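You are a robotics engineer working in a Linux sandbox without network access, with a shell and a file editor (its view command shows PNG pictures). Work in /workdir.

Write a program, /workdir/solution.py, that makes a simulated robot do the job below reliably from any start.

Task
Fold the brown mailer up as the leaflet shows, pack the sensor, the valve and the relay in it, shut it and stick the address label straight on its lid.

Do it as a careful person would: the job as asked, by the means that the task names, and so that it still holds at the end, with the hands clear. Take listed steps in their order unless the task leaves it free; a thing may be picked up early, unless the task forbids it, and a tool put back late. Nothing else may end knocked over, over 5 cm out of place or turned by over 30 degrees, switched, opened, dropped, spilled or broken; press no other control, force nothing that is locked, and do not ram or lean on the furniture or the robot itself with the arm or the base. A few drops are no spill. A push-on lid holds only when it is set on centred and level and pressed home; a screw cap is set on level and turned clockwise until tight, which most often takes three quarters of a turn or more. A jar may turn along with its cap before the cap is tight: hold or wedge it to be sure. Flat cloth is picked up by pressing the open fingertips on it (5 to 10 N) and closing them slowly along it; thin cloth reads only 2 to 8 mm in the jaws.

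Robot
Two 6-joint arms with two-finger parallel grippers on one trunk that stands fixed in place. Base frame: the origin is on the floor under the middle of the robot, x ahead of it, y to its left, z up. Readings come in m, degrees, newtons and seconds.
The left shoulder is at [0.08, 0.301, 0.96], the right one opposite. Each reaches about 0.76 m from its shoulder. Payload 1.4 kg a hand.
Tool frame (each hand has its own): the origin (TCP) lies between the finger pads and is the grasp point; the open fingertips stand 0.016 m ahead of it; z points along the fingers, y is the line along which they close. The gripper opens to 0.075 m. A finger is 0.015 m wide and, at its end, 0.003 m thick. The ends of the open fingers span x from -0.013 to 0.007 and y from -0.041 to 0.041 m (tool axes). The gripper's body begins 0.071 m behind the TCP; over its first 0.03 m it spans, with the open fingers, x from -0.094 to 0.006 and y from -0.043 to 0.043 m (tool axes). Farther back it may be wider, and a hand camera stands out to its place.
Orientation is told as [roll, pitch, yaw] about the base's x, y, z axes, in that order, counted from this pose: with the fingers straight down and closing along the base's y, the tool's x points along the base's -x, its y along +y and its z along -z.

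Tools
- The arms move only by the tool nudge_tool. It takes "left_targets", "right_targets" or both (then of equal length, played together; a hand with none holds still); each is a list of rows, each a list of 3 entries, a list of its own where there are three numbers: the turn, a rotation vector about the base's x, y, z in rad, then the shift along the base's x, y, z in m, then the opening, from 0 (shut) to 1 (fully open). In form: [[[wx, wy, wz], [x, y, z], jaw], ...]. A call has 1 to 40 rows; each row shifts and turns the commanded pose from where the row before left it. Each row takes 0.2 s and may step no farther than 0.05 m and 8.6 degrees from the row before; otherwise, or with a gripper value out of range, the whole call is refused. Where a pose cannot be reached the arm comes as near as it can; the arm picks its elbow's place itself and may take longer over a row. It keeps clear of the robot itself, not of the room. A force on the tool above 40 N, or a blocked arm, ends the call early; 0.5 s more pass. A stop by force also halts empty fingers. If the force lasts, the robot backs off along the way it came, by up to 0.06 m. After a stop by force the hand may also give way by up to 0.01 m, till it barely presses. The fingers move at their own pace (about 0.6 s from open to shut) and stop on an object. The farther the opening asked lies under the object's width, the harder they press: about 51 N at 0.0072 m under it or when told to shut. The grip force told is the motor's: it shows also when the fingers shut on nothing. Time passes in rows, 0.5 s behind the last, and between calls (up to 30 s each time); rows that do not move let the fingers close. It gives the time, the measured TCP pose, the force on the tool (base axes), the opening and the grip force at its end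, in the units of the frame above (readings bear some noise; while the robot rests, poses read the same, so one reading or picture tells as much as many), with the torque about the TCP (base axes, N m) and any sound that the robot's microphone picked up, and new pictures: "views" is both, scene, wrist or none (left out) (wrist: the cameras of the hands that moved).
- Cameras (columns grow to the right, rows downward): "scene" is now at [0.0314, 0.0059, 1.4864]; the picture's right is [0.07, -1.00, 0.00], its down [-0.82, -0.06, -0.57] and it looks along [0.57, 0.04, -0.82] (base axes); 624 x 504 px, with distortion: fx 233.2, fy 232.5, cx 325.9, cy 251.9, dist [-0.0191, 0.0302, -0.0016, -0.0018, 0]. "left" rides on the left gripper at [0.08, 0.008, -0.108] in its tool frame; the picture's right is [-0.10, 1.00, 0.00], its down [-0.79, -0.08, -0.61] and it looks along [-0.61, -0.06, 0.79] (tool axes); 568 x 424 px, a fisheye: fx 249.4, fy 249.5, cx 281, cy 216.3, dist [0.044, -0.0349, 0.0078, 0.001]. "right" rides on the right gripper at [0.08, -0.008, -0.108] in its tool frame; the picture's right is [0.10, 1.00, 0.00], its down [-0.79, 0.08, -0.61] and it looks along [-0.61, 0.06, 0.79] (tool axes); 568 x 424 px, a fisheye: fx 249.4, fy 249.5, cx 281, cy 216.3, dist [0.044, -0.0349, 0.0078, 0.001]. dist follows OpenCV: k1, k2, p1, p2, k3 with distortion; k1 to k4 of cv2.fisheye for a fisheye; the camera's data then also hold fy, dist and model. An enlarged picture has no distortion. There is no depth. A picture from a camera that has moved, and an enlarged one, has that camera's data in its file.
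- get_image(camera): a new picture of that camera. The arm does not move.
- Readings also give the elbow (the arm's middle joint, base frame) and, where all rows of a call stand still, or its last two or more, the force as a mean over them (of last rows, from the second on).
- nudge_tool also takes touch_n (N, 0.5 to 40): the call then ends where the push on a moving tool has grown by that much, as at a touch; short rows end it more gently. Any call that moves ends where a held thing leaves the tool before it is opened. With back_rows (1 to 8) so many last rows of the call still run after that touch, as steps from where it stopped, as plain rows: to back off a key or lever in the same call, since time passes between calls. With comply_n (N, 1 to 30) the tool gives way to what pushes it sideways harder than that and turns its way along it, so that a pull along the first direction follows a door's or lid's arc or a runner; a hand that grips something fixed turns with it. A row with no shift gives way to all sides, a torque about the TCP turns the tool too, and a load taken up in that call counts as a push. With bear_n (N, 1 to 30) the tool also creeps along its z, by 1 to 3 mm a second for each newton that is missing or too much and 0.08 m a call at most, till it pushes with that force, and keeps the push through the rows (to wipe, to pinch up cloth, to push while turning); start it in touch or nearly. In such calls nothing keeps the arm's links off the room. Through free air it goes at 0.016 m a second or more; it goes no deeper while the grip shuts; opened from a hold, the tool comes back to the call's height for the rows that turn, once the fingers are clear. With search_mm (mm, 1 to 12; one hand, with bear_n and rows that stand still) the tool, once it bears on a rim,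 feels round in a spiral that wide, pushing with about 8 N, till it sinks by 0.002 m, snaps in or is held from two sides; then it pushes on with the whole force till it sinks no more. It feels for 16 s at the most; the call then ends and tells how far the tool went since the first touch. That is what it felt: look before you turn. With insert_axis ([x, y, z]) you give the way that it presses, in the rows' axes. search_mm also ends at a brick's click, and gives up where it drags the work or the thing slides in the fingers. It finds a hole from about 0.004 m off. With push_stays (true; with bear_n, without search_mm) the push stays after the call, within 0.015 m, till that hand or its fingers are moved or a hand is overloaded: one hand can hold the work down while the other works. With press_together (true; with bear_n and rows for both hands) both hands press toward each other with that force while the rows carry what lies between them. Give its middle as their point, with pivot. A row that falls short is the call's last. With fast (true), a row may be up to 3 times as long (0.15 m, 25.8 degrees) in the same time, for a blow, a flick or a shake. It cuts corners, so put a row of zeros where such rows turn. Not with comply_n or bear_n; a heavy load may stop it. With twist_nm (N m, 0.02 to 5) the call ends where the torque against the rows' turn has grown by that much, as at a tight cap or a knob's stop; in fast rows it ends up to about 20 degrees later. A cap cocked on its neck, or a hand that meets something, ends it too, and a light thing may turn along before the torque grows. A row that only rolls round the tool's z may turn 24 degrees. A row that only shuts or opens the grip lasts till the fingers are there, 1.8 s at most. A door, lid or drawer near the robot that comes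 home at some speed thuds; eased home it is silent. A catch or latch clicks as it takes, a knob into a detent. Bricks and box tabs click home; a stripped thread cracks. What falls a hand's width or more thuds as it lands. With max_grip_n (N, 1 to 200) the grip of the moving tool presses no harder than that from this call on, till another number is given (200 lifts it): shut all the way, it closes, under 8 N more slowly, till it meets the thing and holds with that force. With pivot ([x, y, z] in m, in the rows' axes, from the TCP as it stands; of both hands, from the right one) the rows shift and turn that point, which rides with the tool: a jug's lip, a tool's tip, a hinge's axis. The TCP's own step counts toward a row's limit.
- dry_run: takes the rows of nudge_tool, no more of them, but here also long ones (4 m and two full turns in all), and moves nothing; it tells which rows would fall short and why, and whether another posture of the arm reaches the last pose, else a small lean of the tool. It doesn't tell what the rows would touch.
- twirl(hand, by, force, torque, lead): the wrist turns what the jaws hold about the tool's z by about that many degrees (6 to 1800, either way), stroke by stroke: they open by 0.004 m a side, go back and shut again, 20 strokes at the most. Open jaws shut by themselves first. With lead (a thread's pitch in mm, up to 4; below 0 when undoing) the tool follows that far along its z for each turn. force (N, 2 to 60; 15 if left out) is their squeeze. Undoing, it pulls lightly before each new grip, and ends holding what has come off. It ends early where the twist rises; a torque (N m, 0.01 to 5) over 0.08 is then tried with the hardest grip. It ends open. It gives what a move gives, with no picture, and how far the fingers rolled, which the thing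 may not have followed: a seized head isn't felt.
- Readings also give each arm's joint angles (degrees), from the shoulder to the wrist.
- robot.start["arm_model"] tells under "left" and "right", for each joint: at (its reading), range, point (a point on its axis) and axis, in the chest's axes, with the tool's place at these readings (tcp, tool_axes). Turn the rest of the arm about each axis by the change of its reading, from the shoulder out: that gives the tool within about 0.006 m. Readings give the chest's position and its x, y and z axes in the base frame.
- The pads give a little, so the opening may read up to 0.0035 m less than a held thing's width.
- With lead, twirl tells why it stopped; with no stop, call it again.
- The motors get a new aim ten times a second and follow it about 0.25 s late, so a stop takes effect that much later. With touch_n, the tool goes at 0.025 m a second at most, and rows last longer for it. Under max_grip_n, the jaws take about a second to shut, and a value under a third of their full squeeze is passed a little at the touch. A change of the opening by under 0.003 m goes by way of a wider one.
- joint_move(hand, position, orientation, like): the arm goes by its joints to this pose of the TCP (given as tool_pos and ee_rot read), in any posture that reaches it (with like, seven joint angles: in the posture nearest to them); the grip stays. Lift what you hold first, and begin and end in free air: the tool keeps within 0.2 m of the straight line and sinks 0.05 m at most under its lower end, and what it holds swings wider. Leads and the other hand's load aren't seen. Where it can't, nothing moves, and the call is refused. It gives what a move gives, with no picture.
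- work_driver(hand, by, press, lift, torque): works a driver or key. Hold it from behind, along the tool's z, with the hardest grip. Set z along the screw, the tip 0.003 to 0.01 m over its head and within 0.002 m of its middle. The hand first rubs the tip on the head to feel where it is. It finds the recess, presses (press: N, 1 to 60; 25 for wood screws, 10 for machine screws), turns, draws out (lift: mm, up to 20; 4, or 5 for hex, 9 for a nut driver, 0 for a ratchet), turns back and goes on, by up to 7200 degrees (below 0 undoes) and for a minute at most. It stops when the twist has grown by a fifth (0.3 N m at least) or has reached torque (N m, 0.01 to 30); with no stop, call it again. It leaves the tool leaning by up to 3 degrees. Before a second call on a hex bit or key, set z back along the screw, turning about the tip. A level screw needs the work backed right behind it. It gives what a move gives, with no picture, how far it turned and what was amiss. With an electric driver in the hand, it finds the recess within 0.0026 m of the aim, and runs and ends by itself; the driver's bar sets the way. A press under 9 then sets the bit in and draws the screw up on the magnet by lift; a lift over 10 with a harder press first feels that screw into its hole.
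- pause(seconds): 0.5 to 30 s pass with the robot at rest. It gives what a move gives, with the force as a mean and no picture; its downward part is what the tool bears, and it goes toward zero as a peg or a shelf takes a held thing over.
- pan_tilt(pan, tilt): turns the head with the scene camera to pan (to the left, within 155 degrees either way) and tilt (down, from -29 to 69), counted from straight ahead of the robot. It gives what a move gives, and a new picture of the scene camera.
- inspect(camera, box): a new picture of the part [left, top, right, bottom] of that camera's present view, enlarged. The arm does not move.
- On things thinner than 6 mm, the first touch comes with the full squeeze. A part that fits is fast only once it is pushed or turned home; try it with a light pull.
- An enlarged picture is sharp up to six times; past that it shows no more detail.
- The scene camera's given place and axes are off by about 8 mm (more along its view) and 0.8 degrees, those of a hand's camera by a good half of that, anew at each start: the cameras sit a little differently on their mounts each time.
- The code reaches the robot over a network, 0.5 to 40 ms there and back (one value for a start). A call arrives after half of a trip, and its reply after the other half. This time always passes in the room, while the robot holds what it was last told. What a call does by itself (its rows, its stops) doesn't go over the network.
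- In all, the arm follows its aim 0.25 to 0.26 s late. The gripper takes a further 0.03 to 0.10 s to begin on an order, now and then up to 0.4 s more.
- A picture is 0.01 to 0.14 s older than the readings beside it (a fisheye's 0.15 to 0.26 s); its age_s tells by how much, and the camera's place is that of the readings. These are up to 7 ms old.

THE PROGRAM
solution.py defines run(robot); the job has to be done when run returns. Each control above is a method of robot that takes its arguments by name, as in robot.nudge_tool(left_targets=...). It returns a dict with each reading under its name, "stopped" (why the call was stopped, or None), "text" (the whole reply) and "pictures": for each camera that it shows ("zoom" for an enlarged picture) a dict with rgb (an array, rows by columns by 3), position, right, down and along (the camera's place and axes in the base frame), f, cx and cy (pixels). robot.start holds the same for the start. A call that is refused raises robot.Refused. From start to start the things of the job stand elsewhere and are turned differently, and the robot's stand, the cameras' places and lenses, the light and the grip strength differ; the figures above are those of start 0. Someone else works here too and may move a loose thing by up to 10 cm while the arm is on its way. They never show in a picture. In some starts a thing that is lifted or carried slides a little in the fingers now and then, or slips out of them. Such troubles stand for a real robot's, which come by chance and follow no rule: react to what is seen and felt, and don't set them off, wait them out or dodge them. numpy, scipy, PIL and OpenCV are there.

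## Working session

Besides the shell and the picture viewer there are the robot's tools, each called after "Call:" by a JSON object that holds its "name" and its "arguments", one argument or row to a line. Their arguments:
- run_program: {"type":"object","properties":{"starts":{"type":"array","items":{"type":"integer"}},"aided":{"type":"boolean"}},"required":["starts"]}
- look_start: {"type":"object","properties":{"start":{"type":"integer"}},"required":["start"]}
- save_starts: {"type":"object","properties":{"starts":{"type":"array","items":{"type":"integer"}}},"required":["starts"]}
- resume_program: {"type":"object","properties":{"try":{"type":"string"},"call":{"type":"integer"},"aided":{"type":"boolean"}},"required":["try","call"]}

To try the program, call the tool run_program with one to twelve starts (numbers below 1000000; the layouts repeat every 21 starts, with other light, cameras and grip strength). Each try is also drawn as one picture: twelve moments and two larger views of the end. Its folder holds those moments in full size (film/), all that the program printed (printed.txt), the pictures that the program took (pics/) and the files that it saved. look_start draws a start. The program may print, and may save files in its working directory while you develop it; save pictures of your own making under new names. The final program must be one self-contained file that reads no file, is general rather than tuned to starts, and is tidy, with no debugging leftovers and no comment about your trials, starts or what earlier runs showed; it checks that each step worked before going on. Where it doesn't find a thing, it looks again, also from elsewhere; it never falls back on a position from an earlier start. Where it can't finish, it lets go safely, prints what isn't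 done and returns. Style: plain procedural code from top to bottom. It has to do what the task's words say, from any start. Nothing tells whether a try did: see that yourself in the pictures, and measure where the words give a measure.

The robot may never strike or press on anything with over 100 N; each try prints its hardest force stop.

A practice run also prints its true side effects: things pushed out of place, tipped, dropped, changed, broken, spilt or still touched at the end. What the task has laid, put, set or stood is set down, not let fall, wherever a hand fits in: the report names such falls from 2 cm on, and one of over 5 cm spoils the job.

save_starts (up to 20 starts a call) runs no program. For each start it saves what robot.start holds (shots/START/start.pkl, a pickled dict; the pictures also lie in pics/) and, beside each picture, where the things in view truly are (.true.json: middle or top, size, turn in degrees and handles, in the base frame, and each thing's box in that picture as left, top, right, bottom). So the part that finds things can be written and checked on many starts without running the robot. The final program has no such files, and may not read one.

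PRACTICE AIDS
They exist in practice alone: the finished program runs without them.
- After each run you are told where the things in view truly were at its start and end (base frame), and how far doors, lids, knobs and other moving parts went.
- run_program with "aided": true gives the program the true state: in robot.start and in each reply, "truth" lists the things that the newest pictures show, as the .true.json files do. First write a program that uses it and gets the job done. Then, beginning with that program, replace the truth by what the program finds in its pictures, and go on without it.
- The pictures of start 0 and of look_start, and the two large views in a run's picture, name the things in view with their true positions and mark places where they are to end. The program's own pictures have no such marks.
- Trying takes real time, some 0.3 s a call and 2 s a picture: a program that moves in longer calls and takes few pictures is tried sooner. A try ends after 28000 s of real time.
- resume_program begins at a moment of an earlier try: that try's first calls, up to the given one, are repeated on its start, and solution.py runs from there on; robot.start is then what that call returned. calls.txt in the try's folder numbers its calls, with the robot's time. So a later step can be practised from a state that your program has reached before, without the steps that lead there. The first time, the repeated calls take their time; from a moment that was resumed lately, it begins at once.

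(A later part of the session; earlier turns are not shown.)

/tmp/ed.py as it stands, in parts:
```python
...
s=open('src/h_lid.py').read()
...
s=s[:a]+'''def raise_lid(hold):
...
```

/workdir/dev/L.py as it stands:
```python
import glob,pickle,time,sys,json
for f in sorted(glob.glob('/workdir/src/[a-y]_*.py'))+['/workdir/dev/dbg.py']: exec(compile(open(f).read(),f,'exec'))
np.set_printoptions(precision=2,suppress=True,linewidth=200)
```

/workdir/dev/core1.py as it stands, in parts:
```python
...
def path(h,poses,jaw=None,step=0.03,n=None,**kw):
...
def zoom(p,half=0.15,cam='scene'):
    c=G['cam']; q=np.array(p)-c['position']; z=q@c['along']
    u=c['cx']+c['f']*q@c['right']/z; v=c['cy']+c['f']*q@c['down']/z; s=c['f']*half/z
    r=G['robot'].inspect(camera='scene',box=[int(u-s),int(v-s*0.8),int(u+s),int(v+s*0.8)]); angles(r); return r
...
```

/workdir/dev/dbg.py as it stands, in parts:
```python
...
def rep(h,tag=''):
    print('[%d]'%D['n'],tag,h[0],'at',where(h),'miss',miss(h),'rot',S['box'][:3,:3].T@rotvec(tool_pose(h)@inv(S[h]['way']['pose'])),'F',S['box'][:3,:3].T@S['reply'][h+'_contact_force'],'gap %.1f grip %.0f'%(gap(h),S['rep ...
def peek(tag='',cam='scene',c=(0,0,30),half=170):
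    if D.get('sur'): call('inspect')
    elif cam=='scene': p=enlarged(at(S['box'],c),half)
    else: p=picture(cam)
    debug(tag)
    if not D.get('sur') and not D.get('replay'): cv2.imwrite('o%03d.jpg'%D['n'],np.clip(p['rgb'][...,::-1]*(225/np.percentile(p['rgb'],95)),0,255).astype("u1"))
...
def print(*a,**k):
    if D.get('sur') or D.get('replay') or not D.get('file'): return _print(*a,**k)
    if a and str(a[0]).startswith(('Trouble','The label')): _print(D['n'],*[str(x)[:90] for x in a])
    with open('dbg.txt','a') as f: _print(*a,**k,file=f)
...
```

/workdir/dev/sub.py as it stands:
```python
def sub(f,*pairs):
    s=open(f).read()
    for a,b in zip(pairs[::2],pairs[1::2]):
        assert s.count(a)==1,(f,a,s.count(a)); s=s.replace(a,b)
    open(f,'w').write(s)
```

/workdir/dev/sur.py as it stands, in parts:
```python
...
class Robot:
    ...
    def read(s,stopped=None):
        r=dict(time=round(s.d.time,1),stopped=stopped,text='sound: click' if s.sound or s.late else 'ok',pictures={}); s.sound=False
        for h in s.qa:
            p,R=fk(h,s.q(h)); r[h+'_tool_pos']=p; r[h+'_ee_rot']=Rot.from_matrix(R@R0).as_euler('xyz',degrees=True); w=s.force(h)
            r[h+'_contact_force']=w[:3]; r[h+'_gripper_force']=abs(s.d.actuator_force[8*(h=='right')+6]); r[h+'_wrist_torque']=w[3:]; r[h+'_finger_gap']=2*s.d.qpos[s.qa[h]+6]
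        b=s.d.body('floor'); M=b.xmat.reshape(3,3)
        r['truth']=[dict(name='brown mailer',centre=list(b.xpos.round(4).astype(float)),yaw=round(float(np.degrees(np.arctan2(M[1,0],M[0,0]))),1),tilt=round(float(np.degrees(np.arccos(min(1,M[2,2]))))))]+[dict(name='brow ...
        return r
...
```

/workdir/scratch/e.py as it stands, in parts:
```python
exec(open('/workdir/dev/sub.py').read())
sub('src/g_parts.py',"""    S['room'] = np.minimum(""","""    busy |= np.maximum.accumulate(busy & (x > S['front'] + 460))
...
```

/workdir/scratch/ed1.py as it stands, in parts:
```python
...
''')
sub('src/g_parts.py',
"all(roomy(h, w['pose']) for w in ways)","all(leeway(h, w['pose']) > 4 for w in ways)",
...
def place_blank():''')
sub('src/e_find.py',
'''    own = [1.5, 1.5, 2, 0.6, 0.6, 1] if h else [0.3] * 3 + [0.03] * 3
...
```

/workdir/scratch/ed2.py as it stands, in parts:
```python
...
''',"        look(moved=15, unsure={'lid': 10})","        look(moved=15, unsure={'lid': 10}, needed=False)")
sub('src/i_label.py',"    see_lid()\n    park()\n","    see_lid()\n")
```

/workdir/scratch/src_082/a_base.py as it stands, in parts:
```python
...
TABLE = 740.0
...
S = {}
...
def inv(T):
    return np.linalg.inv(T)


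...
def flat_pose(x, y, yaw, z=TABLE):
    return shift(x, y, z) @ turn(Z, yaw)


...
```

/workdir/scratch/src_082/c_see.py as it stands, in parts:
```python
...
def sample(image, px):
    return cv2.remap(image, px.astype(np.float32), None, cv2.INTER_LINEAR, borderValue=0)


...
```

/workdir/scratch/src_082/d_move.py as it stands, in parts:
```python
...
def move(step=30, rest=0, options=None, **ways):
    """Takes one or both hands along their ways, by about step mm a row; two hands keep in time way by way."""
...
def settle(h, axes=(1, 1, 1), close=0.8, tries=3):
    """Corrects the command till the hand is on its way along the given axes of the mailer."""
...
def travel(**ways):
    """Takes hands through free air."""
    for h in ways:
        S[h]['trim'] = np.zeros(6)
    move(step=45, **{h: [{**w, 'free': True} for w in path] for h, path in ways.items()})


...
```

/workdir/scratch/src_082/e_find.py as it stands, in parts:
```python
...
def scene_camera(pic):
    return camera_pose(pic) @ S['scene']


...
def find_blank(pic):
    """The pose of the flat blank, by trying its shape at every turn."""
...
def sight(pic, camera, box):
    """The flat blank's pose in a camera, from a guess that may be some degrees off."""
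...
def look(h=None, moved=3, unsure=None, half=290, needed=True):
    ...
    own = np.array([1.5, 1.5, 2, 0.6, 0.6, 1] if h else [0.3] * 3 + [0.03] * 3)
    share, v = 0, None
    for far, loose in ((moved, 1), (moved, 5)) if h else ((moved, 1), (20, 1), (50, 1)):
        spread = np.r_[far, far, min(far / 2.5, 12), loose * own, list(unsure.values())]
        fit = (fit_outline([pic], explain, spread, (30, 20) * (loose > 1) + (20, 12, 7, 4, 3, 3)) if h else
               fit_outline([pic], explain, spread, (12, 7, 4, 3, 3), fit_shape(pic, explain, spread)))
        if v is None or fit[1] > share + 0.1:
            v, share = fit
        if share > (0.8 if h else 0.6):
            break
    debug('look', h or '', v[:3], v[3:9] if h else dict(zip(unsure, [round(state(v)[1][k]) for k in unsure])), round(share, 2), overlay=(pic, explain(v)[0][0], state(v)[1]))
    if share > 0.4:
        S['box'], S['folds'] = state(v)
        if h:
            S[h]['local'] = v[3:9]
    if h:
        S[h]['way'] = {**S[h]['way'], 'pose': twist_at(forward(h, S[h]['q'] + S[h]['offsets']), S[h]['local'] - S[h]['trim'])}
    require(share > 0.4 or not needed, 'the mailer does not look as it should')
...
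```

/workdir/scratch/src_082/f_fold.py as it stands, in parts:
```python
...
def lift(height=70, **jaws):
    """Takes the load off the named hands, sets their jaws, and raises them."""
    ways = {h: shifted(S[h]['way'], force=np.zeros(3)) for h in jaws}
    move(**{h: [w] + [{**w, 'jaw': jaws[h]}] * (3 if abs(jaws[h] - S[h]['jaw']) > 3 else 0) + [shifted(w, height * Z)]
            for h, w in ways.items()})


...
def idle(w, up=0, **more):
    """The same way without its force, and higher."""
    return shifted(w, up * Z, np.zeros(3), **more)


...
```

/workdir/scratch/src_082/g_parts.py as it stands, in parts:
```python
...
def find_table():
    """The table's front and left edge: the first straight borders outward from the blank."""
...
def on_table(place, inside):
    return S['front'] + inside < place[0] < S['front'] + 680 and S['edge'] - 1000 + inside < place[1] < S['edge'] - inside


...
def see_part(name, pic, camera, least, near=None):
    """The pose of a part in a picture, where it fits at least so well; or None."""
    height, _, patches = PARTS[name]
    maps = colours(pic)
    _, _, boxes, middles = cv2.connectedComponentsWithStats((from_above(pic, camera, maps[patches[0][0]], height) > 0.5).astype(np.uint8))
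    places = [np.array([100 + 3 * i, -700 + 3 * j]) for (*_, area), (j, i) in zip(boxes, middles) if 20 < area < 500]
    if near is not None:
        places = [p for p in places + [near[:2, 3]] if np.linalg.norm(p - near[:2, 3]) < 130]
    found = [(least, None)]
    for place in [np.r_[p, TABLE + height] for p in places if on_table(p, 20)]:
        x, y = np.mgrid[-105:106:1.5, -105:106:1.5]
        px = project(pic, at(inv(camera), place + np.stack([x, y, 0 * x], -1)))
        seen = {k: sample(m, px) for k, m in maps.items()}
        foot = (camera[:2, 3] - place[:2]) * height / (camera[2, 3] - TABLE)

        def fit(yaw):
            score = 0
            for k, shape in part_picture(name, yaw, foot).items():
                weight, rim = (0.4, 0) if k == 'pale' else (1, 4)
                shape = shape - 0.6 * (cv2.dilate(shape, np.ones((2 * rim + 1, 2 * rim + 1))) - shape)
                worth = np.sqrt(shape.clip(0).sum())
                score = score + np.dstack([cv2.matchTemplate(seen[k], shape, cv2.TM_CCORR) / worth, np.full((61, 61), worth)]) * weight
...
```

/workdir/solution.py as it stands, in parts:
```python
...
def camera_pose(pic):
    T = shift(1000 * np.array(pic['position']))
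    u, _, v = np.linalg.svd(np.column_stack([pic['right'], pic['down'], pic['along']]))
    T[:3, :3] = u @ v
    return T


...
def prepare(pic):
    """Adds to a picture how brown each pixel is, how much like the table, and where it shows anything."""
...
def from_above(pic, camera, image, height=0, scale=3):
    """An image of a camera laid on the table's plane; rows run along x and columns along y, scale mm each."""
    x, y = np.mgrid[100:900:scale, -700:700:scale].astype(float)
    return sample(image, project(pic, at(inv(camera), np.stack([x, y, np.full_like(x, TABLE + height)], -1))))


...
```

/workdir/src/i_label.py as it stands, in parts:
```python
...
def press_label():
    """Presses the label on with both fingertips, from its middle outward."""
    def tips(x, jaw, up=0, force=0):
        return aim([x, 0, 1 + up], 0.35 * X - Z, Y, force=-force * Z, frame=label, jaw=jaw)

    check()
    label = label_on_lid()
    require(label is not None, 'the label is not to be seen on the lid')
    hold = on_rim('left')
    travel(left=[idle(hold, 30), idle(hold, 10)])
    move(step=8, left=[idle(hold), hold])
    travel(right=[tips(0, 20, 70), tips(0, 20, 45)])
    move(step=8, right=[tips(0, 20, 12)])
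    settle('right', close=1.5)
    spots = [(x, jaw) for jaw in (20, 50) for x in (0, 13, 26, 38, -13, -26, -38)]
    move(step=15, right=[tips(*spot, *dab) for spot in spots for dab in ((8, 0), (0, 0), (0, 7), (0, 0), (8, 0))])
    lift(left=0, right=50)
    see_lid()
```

View /workdir/scratch/m1.png

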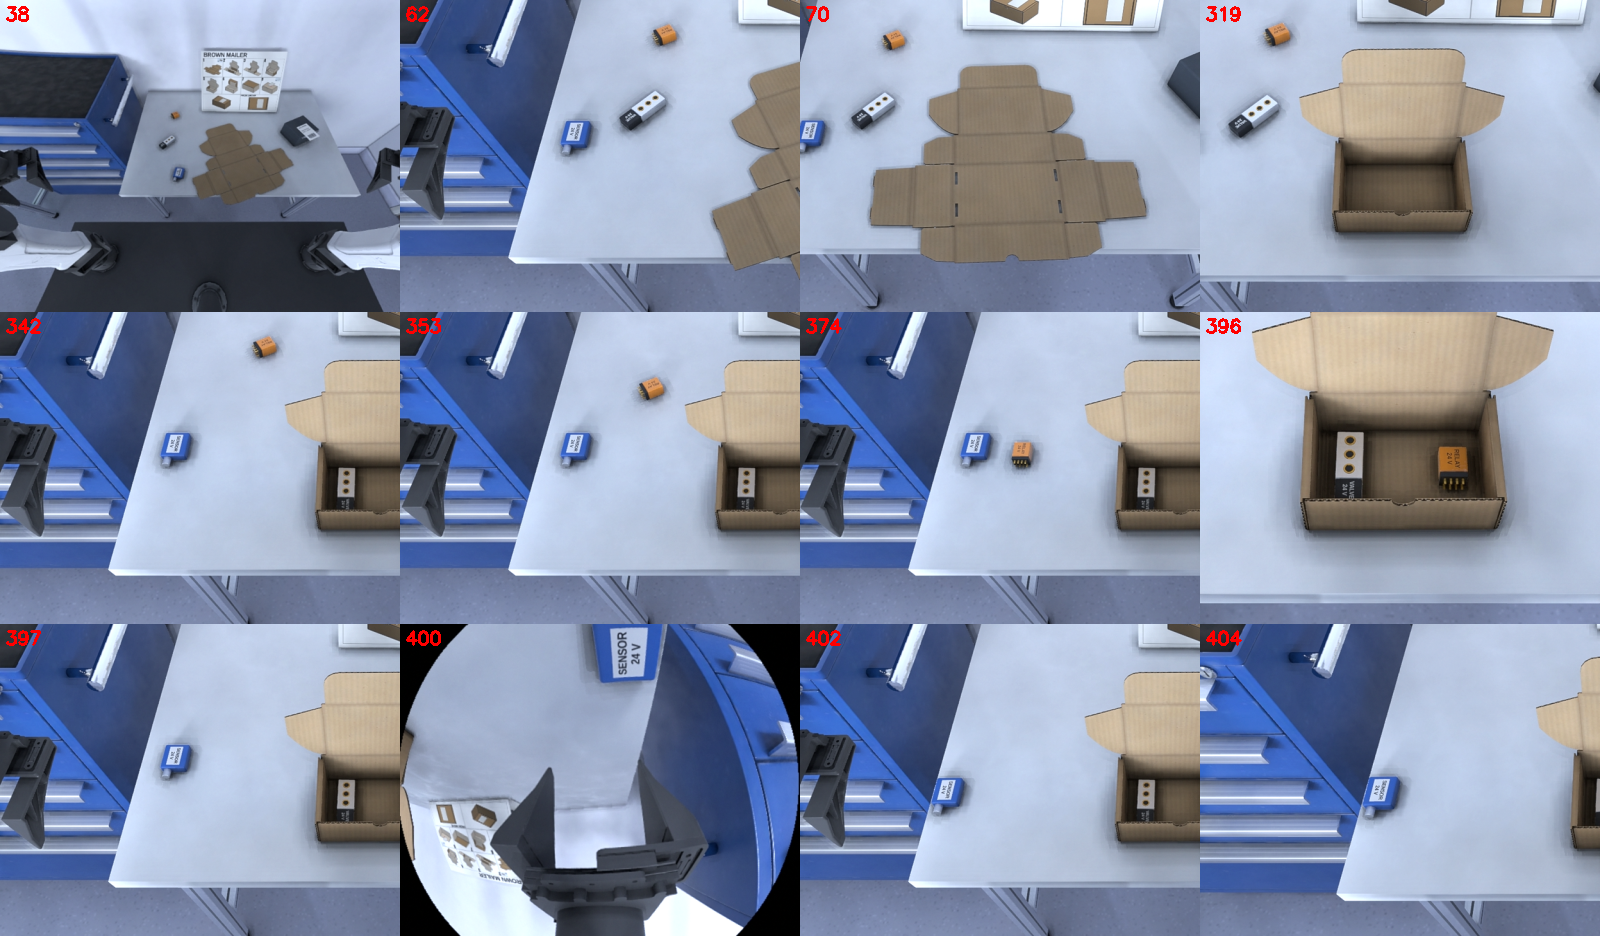

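View /workdir/scratch/m.png

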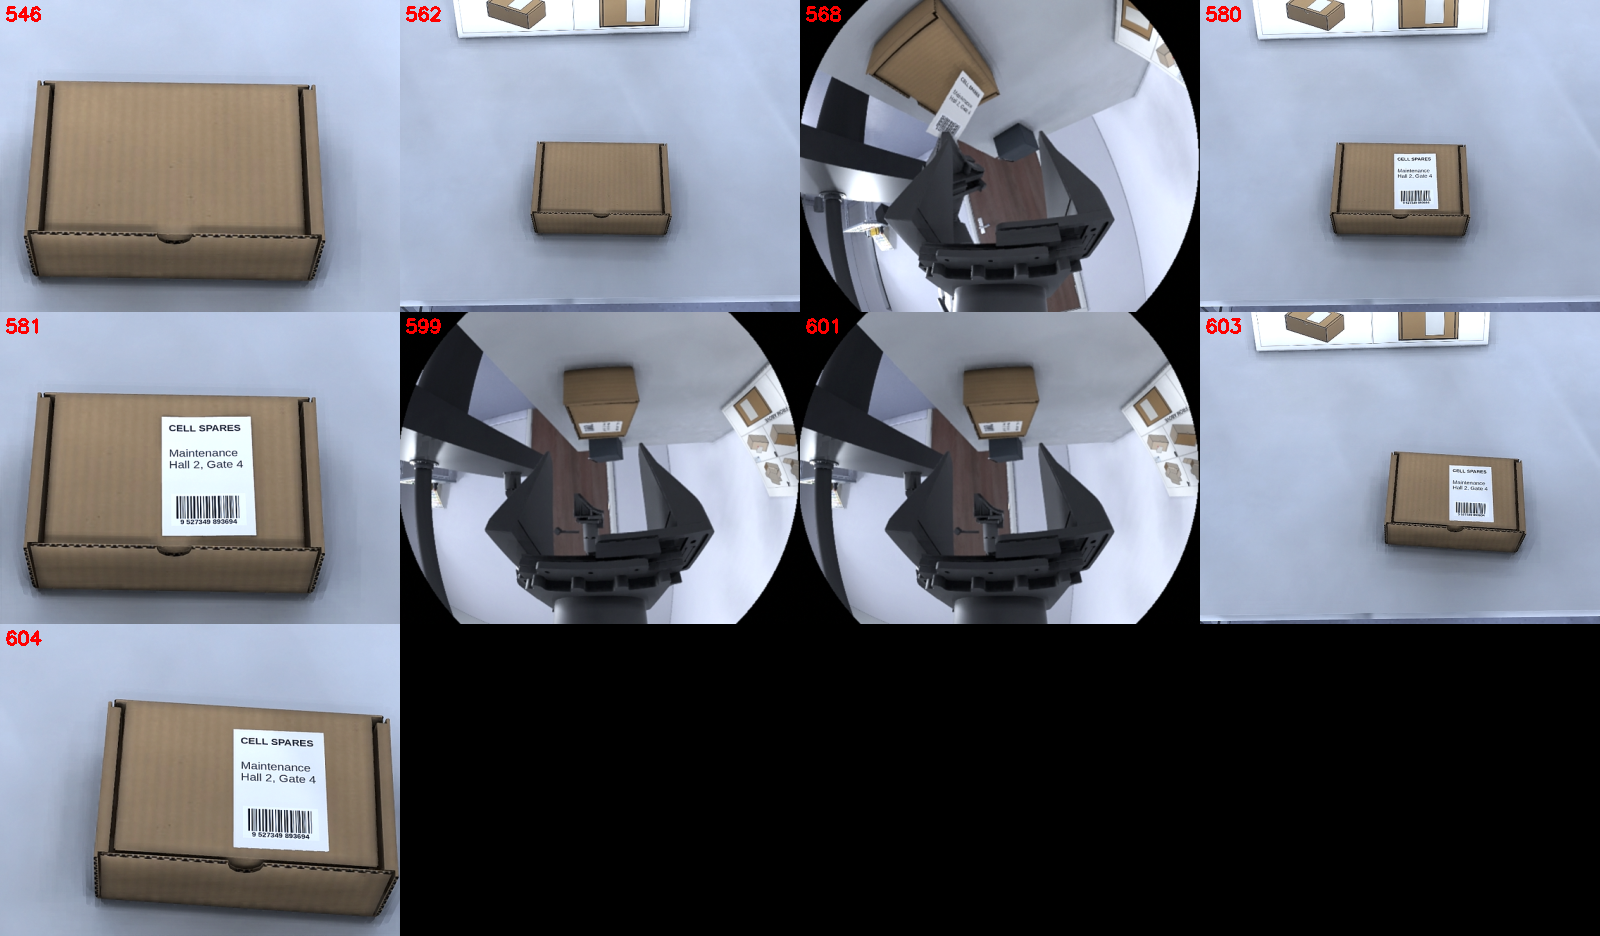

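```bash
cd /workdir && cat scratch/lg.py; cat runs/082_start297/pics/603_zoom.json; cat > scratch/mv.py <<'E'
import glob,json,cv2,numpy as np,sys,os
sys.path.insert(0,'/workdir')
import solution as s
def load(f):
    p=json.load(open(f[:-4]+'.json')); p['rgb']=cv2.imread(f)[...,::-1].copy(); return s.prepare(p)
for d in sorted(glob.glob('/workdir/runs/%s_start*'%sys.argv[1])):
    fs=sorted(glob.glob(d+'/pics/*zoom.png'))[-14:]
    out=[]
    for f in fs:
        p=load(f)
        b=s.from_above(p,s.camera_pose(p),p['brown'],40)
        n,l,st,c=cv2.connectedComponentsWithStats((b>0.5).astype('u1'))
        if n<2: continue
        k=1+st[1:,4].argmax()
        if st[k,4]<1200: continue
        (cx,cy),(w,h),a=cv2.minAreaRect(np.argwhere(l==k).astype('f4'))
        out.append('%s:%d,%d,%d'%(os.path.basename(f)[:3],100+3*cx,-700+3*cy,(a+45)%90-45))
    print(d[-3:],' '.join(out[-10:]))
E
python3 scratch/mv.py 082; ls runs/082_start297/film
```

```text
exec(open('/workdir/dev/L.py').read())
def load(run):
    L=[]
    with open(f'/workdir/runs/{run}/log.pkl','rb') as f:
        while True:
            try: L.append(pickle.load(f))
            except EOFError: break
    return L
def state(run,ck):
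    S.update(pickle.loads(zlib.decompress(base64.b64decode(open(f'/workdir/runs/{run}/ck_{ck}.txt').read()))))
def pics(run):
    out=[]
    for n,r in load(run):
        for k,p in r.get('pictures',{}).items():
            p=dict(p); p['rgb']=cv2.imdecode(p['rgb'],1); p['truth']={t['name']:t for t in r.get('truth') or []}; p['key']=k; out.append(p)
    return out
def bright(im,q=93): return np.clip(im*(225/np.percentile(im,q)),0,255).astype('u1')
{"position": [0.0285, -0.0001, 1.4832], "right": [-0.001, -1.0, 0.0], "down": [-0.8472, 0.0009, -0.5313], "along": [0.5313, -0.0006, -0.8472], "f": 871.6, "cx": 305.9, "cy": 255.5, "age_s": 0.017}294 400:520,11,0 419:427,9,3 456:422,9,3 468:418,7,3 469:418,7,3 484:418,8,3 502:417,7,2 503:416,7,2 525:392,-4,-8 526:392,-4,-8
296 462:523,17,0 482:427,17,2 521:418,17,1 534:419,16,1 535:418,16,2 552:418,16,2 570:418,17,0 571:418,16,1 592:424,17,0 593:422,16,1
297 474:534,-22,0 494:436,-5,-1 532:421,-5,0 545:417,-5,-1 546:417,-6,-1 562:417,-5,-1 580:417,-6,-1 581:417,-6,-1 603:418,-85,-4 604:418,-85,-4
298 455:509,-49,-1 475:409,-37,0 514:391,-34,2 527:383,-36,1 528:384,-36,1 543:384,-36,1 561:383,-37,0 562:382,-36,1 584:378,-49,-1 585:378,-49,-1
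300 502:517,-33,-3 521:422,-16,-2 559:409,-15,-3 571:405,-17,-1 572:405,-17,-1 587:404,-17,-1 605:404,-17,-2 606:404,-17,-2 627:404,-23,-2 628:404,-23,-2
303 482:521,-15,-1 500:425,0,-2 540:409,1,-1 553:409,0,-1 554:409,0,-1 571:409,0,-1 589:409,0,-2 590:409,0,-2 611:408,-9,-3 612:409,-9,-3
304 497:533,-4,-1 517:433,6,-2 554:423,4,-2 567:420,2,-2 568:420,2,-1 585:420,2,-1 603:420,3,-2 604:420,3,-2 625:420,-5,-1 626:420,-5,-1
306 433:517,-20,0 453:413,-15,3 489:405,-12,4 502:395,-14,4 503:395,-15,4 518:395,-15,4 536:395,-15,4 537:395,-15,4 559:393,-25,2 560:393,-26,2
309 475:523,26,0 477:522,78,1 479:517,-37,0 481:523,-91,0 483:545,-8,0 485:523,26,0 487:522,78,1 489:517,-37,0 491:523,-91,0 493:545,-8,0
310 448:547,-14,0 468:419,-13,2 506:411,-8,4 519:405,-11,5 520:405,-11,5 537:405,-11,5 555:404,-10,4 556:404,-10,4 576:405,-12,1 577:405,-12,1
312 424:572,-82,0 443:431,-26,6 480:425,-21,7 493:419,-22,7 494:419,-23,7 511:419,-22,7 529:419,-23,6 530:419,-23,7 551:419,-31,5 552:419,-31,6
314 428:537,-20,0 449:439,-13,0 487:425,-11,0 499:421,-11,1 500:420,-11,1 515:421,-11,1 533:420,-11,1 534:420,-11,0 553:422,-13,0 554:422,-14,0
00_0s.png
01_37s.png
02_75s.png
03_112s.png
04_179s.png
05_252s.png
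06_392s.png
07_542s.png
08_668s.png
09_782s.png
10_925s.png
11_1047s.png
```

```bash
cd /workdir && cat src/d_move.py; grep -n "def on_rim" -A22 src/h_lid.py
```

```text
# ---------------------------------------------------------------- moving the arms

LOW = np.array([-148, -88, 15, -88, 2, -118.0])
HIGH = np.array([173, 118, 175, 88, 178, 118.0])
STIFFNESS = np.radians([80, 80, 80, 10, 10, 10]) * 1000  # N mm a degree
FRICTION = np.array([0.35, 1.15, 0.9, 0.85, 0.65, 0.62])  # degrees by which a joint trails its command
TIP = np.array([0, 0, 16.0])
OPEN = 75.0


class Failed(Exception):
    """A step did not work."""


def require(condition, trouble):
    if not condition:
        raise Failed(trouble)


def call(name, **arguments):
    reply = getattr(S['robot'], name)(**arguments)
    if 'left_tool_pos' in reply:
        S['reply'] = reply
    S['clicks'] += reply['text'].count('click')
    return reply


def begin(robot):
    S.update(robot=robot, reply=robot.start, box=np.eye(4), folds={}, scene=np.eye(4), place=None, carried=None, pinch=None,
             clicks=0)
    for h in SIDE:
        T = read_pose(h, robot.start)
        S[h] = dict(command=T, q=joints_for(h, T), lead=np.zeros(6), offsets=np.zeros(6), local=np.zeros(6),
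                    trim=np.zeros(6), jaw=OPEN, way=way(T), mount=MOUNT[h])


def read_joints(h):
    return joints_for(h, read_pose(h, S['reply']))


def tool_pose(h):
    """Where the hand truly is."""
    return twist_at(forward(h, read_joints(h) + S[h]['offsets']), S[h]['local'])


def twist_at(T, v):
    """A tool pose shifted by v[:3] and turned by v[3:] about its tip, in base axes."""
    return shift(v[:3]) @ turn(v[3:], np.linalg.norm(v[3:]), at(T, TIP)) @ T


def gap(h):
    return 1000 * S['reply'][h + '_finger_gap']


def way(pose, point=TIP, force=(0, 0, 0), jaw=None, free=False):
    """A pose to pass, with the force that the tool's point is to push with; a free one is reached joint by joint."""
    return dict(pose=pose, point=np.array(point, float), force=np.array(force, float), jaw=jaw, free=free)


def aim(place, fingers, closing, point=TIP, force=(0, 0, 0), frame=None, **more):
    """The way that puts a point of the tool at a place; everything is given in the mailer's axes or another frame."""
    frame = S['box'] if frame is None else frame
    z = unit(fingers)
    y = unit(closing - z * (z @ closing))
    T = np.eye(4)
    T[:3, :3] = np.column_stack([np.cross(y, z), y, z])
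    return way(frame @ shift(place) @ T @ shift(-np.array(point)), point, frame[:3, :3] @ force, **more)


def shifted(w, by=(0, 0, 0), force=None, frame=None, **more):
    """The same way, moved along the mailer's axes or with another force."""
    R = (S['box'] if frame is None else frame)[:3, :3]
    return {**w, 'pose': shift(R @ by) @ w['pose'], 'force': w['force'] if force is None else R @ force,
            'jaw': None, 'free': False, **more}


def margin(h, pose):
    """By how many degrees the joints stay inside their ranges."""
    q = joints_for(h, pose) - S[h]['offsets']
    return min((q - LOW).min(), (HIGH - q).min(), q[2] - 20)


def leeway(h, pose, trunk=193):
    """How much room a pose leaves at the joints, over the table and before the trunk; 3 mm count as a degree."""
    x, y, z = np.vstack([chain(h, joints_for(h, pose))[0][3:5], at(pose, [[88, 0, -120], [-96, 45, -70], [-96, -45, -70]])]).T
    ahead = np.where(abs(y) > 230, 99, x - trunk + 20 * (z > 1010))
    return min(margin(h, pose), (z.min() - TABLE - 13) / 3, ahead.min() / 3)


def between(h, a, b, step):
    """The ways of single rows from a to b."""
    start, end = at(a['pose'], b['point']), at(b['pose'], b['point'])
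    spin = rotvec(b['pose'] @ inv(a['pose']))
    qa, qb = joints_for(h, a['pose']), joints_for(h, b['pose'])
    angle = np.linalg.norm(qb - qa) if b['free'] else np.linalg.norm(spin)
    n = int(max(np.linalg.norm(end - start) / step, angle / min(7.5, 0.6 * step),
                np.linalg.norm(b['force'] - a['force']) / 2.5)) + 1
    ways = []
    for t in np.arange(1, n + 1) / n:
        pose = shift(t * (end - start)) @ turn(spin, t * np.linalg.norm(spin), start) @ a['pose']
        if b['free']:
            straight, pose = pose, forward(h, qa + t * (qb - qa))
            pose = shift(max(0, (at(straight, TIP) - at(pose, TIP))[2]) * Z) @ pose
        ways.append({**b, 'pose': pose, 'force': a['force'] + t * (b['force'] - a['force'])})
    return ways


def command_for(h, w):
    """The command that brings the soft, rubbing joints to a way."""
    arm = S[h]
    q = joints_for(h, twist_at(w['pose'], arm['trim'] - arm['local'])) - arm['offsets']
    arm['lead'] = np.clip(arm['lead'] + 8 * (q - arm['q']), -FRICTION, FRICTION)
    arm['q'], arm['way'] = q, w
    points, axes, T = chain(h, q)
    load = np.cross(axes, at(T, w['point']) - points) @ w['force'] / STIFFNESS
    return forward(h, np.clip(q + arm['lead'] + load, LOW + 0.5, HIGH - 0.5))


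def move(step=30, rest=0, options=None, **ways):
    """Takes one or both hands along their ways, by about step mm a row; two hands keep in time way by way."""
    goals = []
    for i in range(max(map(len, ways.values()))):
        paths = {h: between(h, S[h]['way'], w[i], step) if i < len(w) else [S[h]['way']] for h, w in ways.items()}
        n = max(map(len, paths.values()))
        for k in range(n):
            goals.append({})
            for h, path in paths.items():
                w = path[-(-(k + 1) * len(path) // n) - 1]
                S[h]['jaw'] = S[h]['jaw'] if w['jaw'] is None else w['jaw']
                goals[-1][h] = command_for(h, w), S[h]['jaw']
    play(goals + goals[-1:] * rest, options or {}, (step <= 15) + (step <= 30))


def play(goals, options, bumps):
    """Sends the hands through commanded poses and openings, going on after so many stops."""
    while goals:
        rows, reached = {h: [] for h in goals[0]}, []
        command = {h: S[h]['command'] for h in rows}
        for i, goal in enumerate(goals):
            steps = {h: np.r_[(T - command[h])[:3, 3], rotvec(T @ inv(command[h]))] for h, (T, _) in goal.items()}
            parts = int(max(max(np.linalg.norm(v[:3]) / 49, np.linalg.norm(v[3:]) / 8.5) for v in steps.values())) + 1
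            if len(reached) + parts > 40:
                break
            for _ in range(parts):
                for h, v in steps.items():
                    rows[h].append([list(np.radians(v[3:] / parts)), list(v[:3] / parts / 1000), goal[h][1] / OPEN])
                    command[h] = shift(v[:3] / parts) @ turn(v[3:], np.linalg.norm(v[3:]) / parts, command[h][:3, 3]) @ command[h]
                reached.append((i, dict(command)))
        reply = call('nudge_tool', **{h + '_targets': r for h, r in rows.items()}, **options)
        cut = re.search(r'(?:stopped in|as the arm can:) row (\d+)', reply['text'])
        row = int(cut[1]) - 1 if cut else len(reached) - 1
        for h in rows:
            before, goal = reached[row - 1][1][h] if row else S[h]['command'], reached[row][1][h]
            short = re.search(h + r' hand out of reach.*?short by ([\d.]+) m and ([\d.]+) deg', reply['text'])
            S[h]['command'] = stopped_short(before, goal, short) if short else goal
        if 'out of reach' in reply['text'] and not reply['stopped']:
            require(all(apart(S[h]['command'], goals[reached[row][0]][h][0]) < 70 for h in rows), 'a hand cannot get to its place')
        goals = goals[reached[row][0] + (not reply['stopped']):]
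        if reply['stopped']:
            goals = [{h: (S[h]['command'], S[h]['jaw']) for h in SIDE} | goal for goal in goals]
            for h in SIDE:
                S[h]['command'] = read_pose(h, reply)
            bumps -= 'held thing left' not in reply['stopped']
            require(bumps >= 0, 'a move ended short: ' + reply['stopped'])


def apart(a, b):
    """How far two poses are apart, with 3 mm for each degree."""
    return np.linalg.norm((b - a)[:3, 3]) + 3 * np.linalg.norm(rotvec(b @ inv(a)))


def stopped_short(a, b, short):
    """Where the command stands after a row from a to b has fallen short."""
    t = np.clip(1 - (1000 * float(short[1]) + 3 * float(short[2])) / (apart(a, b) + 1e-9), 0, 1)
    spin = rotvec(b @ inv(a))
    return shift(t * (b - a)[:3, 3]) @ turn(spin, t * np.linalg.norm(spin), a[:3, 3]) @ a


def miss(h):
    """How far the tool's point is from its way, in the mailer's axes."""
    w = S[h]['way']
    return S['box'][:3, :3].T @ (at(tool_pose(h), w['point']) - at(w['pose'], w['point']))


def where(h, point=None):
    """The place of a point of the tool in the mailer's axes."""
    return at(inv(S['box']) @ tool_pose(h), S[h]['way']['point'] if point is None else point)


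def settle(h, axes=(1, 1, 1), close=0.8, tries=3):
    """Corrects the command till the hand is on its way along the given axes of the mailer."""
    for _ in range(tries):
        off = S['box'][:3, :3] @ (miss(h) * axes)
        tilt = rotvec(tool_pose(h) @ inv(S[h]['way']['pose']))
        if np.linalg.norm(off) < close:
            return
        S[h]['trim'] = np.clip(S[h]['trim'] - 0.7 * np.r_[off, tilt], -25, 25)
        move(**{h: [S[h]['way']]})


def approach(h, ways):
    """Goes along ways twice, the second time corrected by what the hand has missed their end by."""
    move(step=8, **{h: ways})
    S[h]['trim'][:3] -= S['box'][:3, :3] @ miss(h)
    move(step=8, **{h: ways})


def travel(**ways):
    """Takes hands through free air."""
    for h in ways:
        S[h]['trim'] = np.zeros(6)
    move(step=45, **{h: [{**w, 'free': True} for w in path] for h, path in ways.items()})


def parked(h):
    return way(shift(270, 400 * SIDE[h], 960) @ DOWN, jaw=OPEN)


def ready(h):
    """The way over the table from which a hand goes out to the parts."""
    return way(shift(330, min(330, S['edge'] - 110) if h == 'left' else -330, 920) @ DOWN)


def aside(h):
    """The way on which an arm hides nothing of the table."""
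    return way(shift(200, 470 * SIDE[h], 1010) @ turn(Z, 30 * SIDE[h]) @ DOWN, jaw=OPEN)


88:def on_rim(h):
89-    """The way of shut fingers that hold the box down by the top of a side wall."""
90-    s = SIDE[h]
91-    ahead = np.interp(S['box'][0, 3], [345, 390], [0, 0.25])
92-    return aim([-90 * s, -25, 69], [s * sin(42), ahead, -cos(42)], -X, [3, 2.5 * s, 16], -17 * Z, jaw=0)
93-
94-
95-def hold_rim():
96-    hold = on_rim('right')
97-    travel(right=[shifted(backed(hold, 70), -30 * Y, jaw=0), idle(hold, 10)])
98-    settle('right', close=1)
99-    move(step=8, right=[idle(hold), hold])
100-    return hold
101-
102-
103-def turn_tuck(hold):
104-    """Pinches the tuck flap and turns it forward, while the lid leans back to give the wrist room."""
105-    upright = lid_angle()
106-
107-    def pinch(lid, tuck, push=0):
108-        return aim([-38, 274, CARD / 2], [sin(40), -cos(40), 0], -Z, frame=panel('tuck', lid, tuck=tuck), jaw=0) | {
109-            'force': -push * panel('lid', lid)[:3, 2]}
110-
```

```bash
cd /workdir && cat > scratch/ed.py <<'E'
exec(open('/workdir/dev/sub.py').read())
sub('src/g_parts.py',
"""    return S['front'] + inside < place[0] < S['front'] + 680 and S['edge'] - 1000 + inside < place[1] < S['edge'] - inside
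""","""    x, y = place[0] - S['front'], S['edge'] - place[1]
    return (x > inside) & (x < 680) & (y > inside) & (y < 1000 - inside)
""",
"""    _, _, boxes, middles = cv2.connectedComponentsWithStats((from_above(pic, camera, maps[patches[0][0]], height) > 0.5).astype(np.uint8))
""","""    blots = (from_above(pic, camera, maps[patches[0][0]], height) > 0.5) & on_table(np.mgrid[100:900:3, -700:700:3], 20)
    _, _, boxes, middles = cv2.connectedComponentsWithStats(blots.astype(np.uint8))
""",
"""    for place in [np.r_[p, TABLE + height] for p in places if on_table(p, 20)]:
""","""    for place in [np.r_[p, TABLE + height] for p in places]:
""",
"""        seen = {k: sample(m, px) for k, m in maps.items()}
""","""        seen = {k: sample(m, px) * on_table((place[0] + x, place[1] + y), -5) for k, m in maps.items()}
""")
sub('src/e_find.py',
"""        if share > (0.8 if h else 0.6):
""","""        if share > 0.8 if h else share > 0.6 and np.linalg.norm(v[:2]) < 2.5 * far:
""")
E
python3 scratch/ed.py; cat dev/mk.sh dev/e32.py dev/L.py; sed -n 1,200p dev/dbg.py
```

```text
#!/bin/bash
# mk.sh prog.py [run:checkpoint ...]
cd /workdir; cat src/[a-y]_*.py dev/dbg.py $1 > solution.py; shift
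python3 - "$@" >> solution.py <<'P'
import sys,pickle,zlib,base64
out={}
for a in sys.argv[1:]:
    run,ck=a.split(':'); t=open(f'runs/{run}/ck_{ck}.txt').read(); n=int(open(f'runs/{run}/ck_{ck}.n').read())
    out[pickle.loads(zlib.decompress(base64.b64decode(t)))['reply']['time']]=(t,n); print(run,'call',n,file=sys.stderr)
print('STATE=',out or None)
P
python3 -m py_compile solution.py
def run(robot):
    D['file']=True
    if STATE: restore(robot)
    else: begin(robot); S['step']=0
    while S['step']<len(STEPS):
        what,*a=STEPS[S['step']]
        if not attempt(*a):
            _print('FAILED in',what,'call',D['n'])
            try: withdraw()
            except Exception: print(traceback.format_exc())
            return
        S['step']+=1; checkpoint('%02d'%S['step']); print('   done:',what)
        if S['step']==globals().get('UNTIL'): break
import glob,pickle,time,sys,json
for f in sorted(glob.glob('/workdir/src/[a-y]_*.py'))+['/workdir/dev/dbg.py']: exec(compile(open(f).read(),f,'exec'))
np.set_printoptions(precision=2,suppress=True,linewidth=200)
def overlay(pic,T,folds,up=1):
    im=cv2.resize(pic['rgb'],None,fx=up,fy=up,interpolation=cv2.INTER_CUBIC); im=np.clip(im*(225/np.percentile(im,95)),0,255).astype('u1').copy(); poses=panel_poses(folds)
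    for name,(rim,_) in RIMS.items():
        p=project(pic,at(T@poses[name],rim.mean(0))); cv2.polylines(im,[(np.clip((p+.5)*up-.5,-3000,3000)*8).astype('i4')],True,(255,0,255),1,cv2.LINE_AA,3)
    for p in match(pic,T,folds,3)[2]: cv2.circle(im,tuple(((p+.5)*up).astype(int)),1,(0,255,0),-1)
    return im
def sheet(I,cols=3,w=None,out='/workdir/scratch/m.png'):
    w=w or I[0].shape[1]; h=int(w*I[0].shape[0]/I[0].shape[1]); I=[cv2.resize(i,(w,h),interpolation=cv2.INTER_AREA) for i in I]; I+=[I[0]*0]*(-len(I)%cols)
    cv2.imwrite(out,np.vstack([np.hstack(I[i:i+cols]) for i in range(0,len(I),cols)])[...,::-1])
import pickle,zlib,base64,traceback,time
np.set_printoptions(precision=1,suppress=True,linewidth=200)
D=dict(n=0,k=0,truth={})
_call=call
def call(name,**kw):
    r=_call(name,**kw); D['n']+=1
    if not D.get('sur') and not D.get('replay'):
        with open('log.pkl','ab') as f: pickle.dump((name,{**r,'pictures':{k:{**p,'rgb':cv2.imencode('.png',p['rgb'])[1]} for k,p in (r.get('pictures') or {}).items()}}),f)
    if r.get('truth'): D['truth']={t['name'].replace('brown mailer ',''):t for t in r['truth']}; D['tn']=D['n']
    ex=[l for l in r.get('text','').split('\n') if l and name=='nudge_tool' and not l.startswith(('left_','right_','time','chest','head','left joint','right joint','stops so far'))]
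    if ex: print('  !',D['n'],ex)
    return r
_ov=overlay
def debug(*a,overlay=None):
    print('[%d]'%D['n'],*a,end='')
    if overlay and 'rgb' in overlay[0]:
        cv2.imwrite('o%03d.jpg'%D['n'],_ov(*overlay)[...,::-1])
        pickle.dump(({k:v for k,v in overlay[0].items() if k not in('brown','pale','warm','valid','red')},*overlay[1:]),open('o%03d.pkl'%D['n'],'wb'))
    print(' '+truths() if D.get('tn')==D['n'] else '')
def truths():
    T=D['truth']; o=' '.join('%s=%.0f'%(k.replace('left ','L').replace('right ','R').replace(' wall','').replace(' ',''),v['now']) for k,v in T.items() if abs(v.get('now',0))>0.7)
    if 'brown mailer' in T: t=T['brown mailer']; o+=' box%s y%.0f t%d'%(at(inv(S['box']),np.array(t['centre'])*1000).round(0),wrap(t['yaw']-heading(S['box'])),t['tilt'])
    return '| '+o
def rep(h,tag=''):
    print('[%d]'%D['n'],tag,h[0],'at',where(h),'miss',miss(h),'rot',S['box'][:3,:3].T@rotvec(tool_pose(h)@inv(S[h]['way']['pose'])),'F',S['box'][:3,:3].T@S['reply'][h+'_contact_force'],'gap %.1f grip %.0f'%(gap(h),S['reply'][h+'_gripper_force']))
def peek(tag='',cam='scene',c=(0,0,30),half=170):
    if D.get('sur'): call('inspect')
    elif cam=='scene': p=enlarged(at(S['box'],c),half)
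    else: p=picture(cam)
    debug(tag)
    if not D.get('sur') and not D.get('replay'): cv2.imwrite('o%03d.jpg'%D['n'],np.clip(p['rgb'][...,::-1]*(225/np.percentile(p['rgb'],95)),0,255).astype("u1"))
def checkpoint(name):
    st={k:v for k,v in S.items() if k not in('robot','reply','view','picture')}; st['view']={k:(v if k!='rgb' else np.zeros(v.shape,'u1')) for k,v in S['view'].items() if k not in('brown','pale','warm','valid','red')}
    st['reply']={k:v for k,v in S['reply'].items() if k not in('pictures','truth')}
    open('ck_%s.txt'%name,'w').write(base64.b64encode(zlib.compress(pickle.dumps(st))).decode()); print('CHECKPOINT',name,'call',D['n'],'t',S['reply']['time'])
    open('ck_%s.n'%name,'w').write(str(D['n']))
def restore(robot):
    t,n=STATE[min(STATE,key=lambda t:abs(t-robot.start['time']))]; S.update(pickle.loads(zlib.decompress(base64.b64decode(t)))); S['robot']=robot; D['n']=n
_print=print
def print(*a,**k):
    if D.get('sur') or D.get('replay') or not D.get('file'): return _print(*a,**k)
    if a and str(a[0]).startswith(('Trouble','The label')): _print(D['n'],*[str(x)[:90] for x in a])
    with open('dbg.txt','a') as f: _print(*a,**k,file=f)
def parts_truth():
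    T=D['truth']; b=T.get('brown mailer')
    if not b: return ''
    B=flat_pose(b['centre'][0]*1000,b['centre'][1]*1000,b['yaw'])
    return [(k[0],at(inv(B),np.array(T[k]['centre'])*1000).round().tolist(),round(wrap(T[k]['yaw']-b['yaw'])),round(T[k]['tilt'])) for k in PARTS if k in T and np.linalg.norm(np.subtract(T[k]['centre'],b['centre']))<0.15]

_move=move
def move(step=30,rest=0,options=None,**ways):
    for h,ws in ways.items():
        m=min((margin(h,w['pose']),i) for i,w in enumerate(ws))
        if m[0]<-1: print('  margin',D['n']+1,h,round(m[0]),m[1],joints_for(h,ws[m[1]]['pose']).round())
    return _move(step,rest,options,**ways)

def label_truth():
    T=D['truth']; b=T.get('brown mailer'); l=[v for k,v in T.items() if 'label' in k and 'feed' not in k]
    if not b or not l: return ''
    return at(inv(flat_pose(b['centre'][0]*1000,b['centre'][1]*1000,b['yaw'])),np.array(l[0]['centre'])*1000),round(wrap(l[0]['yaw']-b['yaw'],90),1),l[0].get('tilt')
PEEK=False
```

```bash
cd /workdir && cat > scratch/t309.py <<'E'
exec(open('/workdir/dev/L.py').read())
def ld(run,n):
    f=glob.glob(f'/workdir/runs/{run}/pics/{n:03d}_*.png')[0]
    p=json.load(open(f[:-4]+'.json')); p['rgb']=cv2.imread(f)[...,::-1].copy(); return prepare(p)
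r='082_start309'
S.update(scene=np.eye(4),folds={},view=ld(r,38))
S['box']=find_blank(S['view']); pic=ld(r,39); T=sight(pic,scene_camera(pic),S['box'])
S['box']=flat_pose(414,-154,-68); S['scene']=inv(camera_pose(pic))@S['box']@inv(T)
find_table(); print(S['front'],S['edge'])
for n in (397,402,404,406,410):
    pic=ld(r,n); print(n); p=see_part('sensor',pic,scene_camera(pic),0.52)
E
python3 scratch/t309.py
```

```text
304 377
397
[0] part sensor 0.64 523 319 0
402
[0] part sensor 0.62 454 353 180
404
[0] part sensor 0.63 453 352 180
406
410
[0] part sensor 0.64 453 353 180
```

```bash
cd /workdir && cat > scratch/ed.py <<'E'
exec(open('/workdir/dev/sub.py').read())
sub('src/i_label.py',
"""    move(step=8, left=[idle(hold), hold])
    travel(right=[tips(0, 20, 70), tips(0, 20, 45)])
    move(step=8, right=[tips(0, 20, 12)])
    settle('right', close=1.5)
""","""    rep('left'); peek('over rim', c=(0, 0, 68), half=200)
    move(step=8, left=[idle(hold), hold])
    rep('left'); peek('on rim', c=(0, 0, 68), half=200)
    travel(right=[tips(0, 20, 70), tips(0, 20, 45)])
    move(step=8, right=[tips(0, 20, 12)])
    settle('right', close=1.5)
    rep('left'); rep('right'); peek('over label', c=(0, 0, 68), half=200)
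""",
"""    lift(left=0, right=50)
""","""    rep('left'); rep('right'); peek('pressed', c=(0, 0, 68), half=200)
    lift(left=0, right=50)
    rep('left'); rep('right'); peek('lifted', c=(0, 0, 68), half=200)
""")
E
python3 scratch/ed.py; dev/mk.sh dev/e32.py
```

```text
(no output)
```

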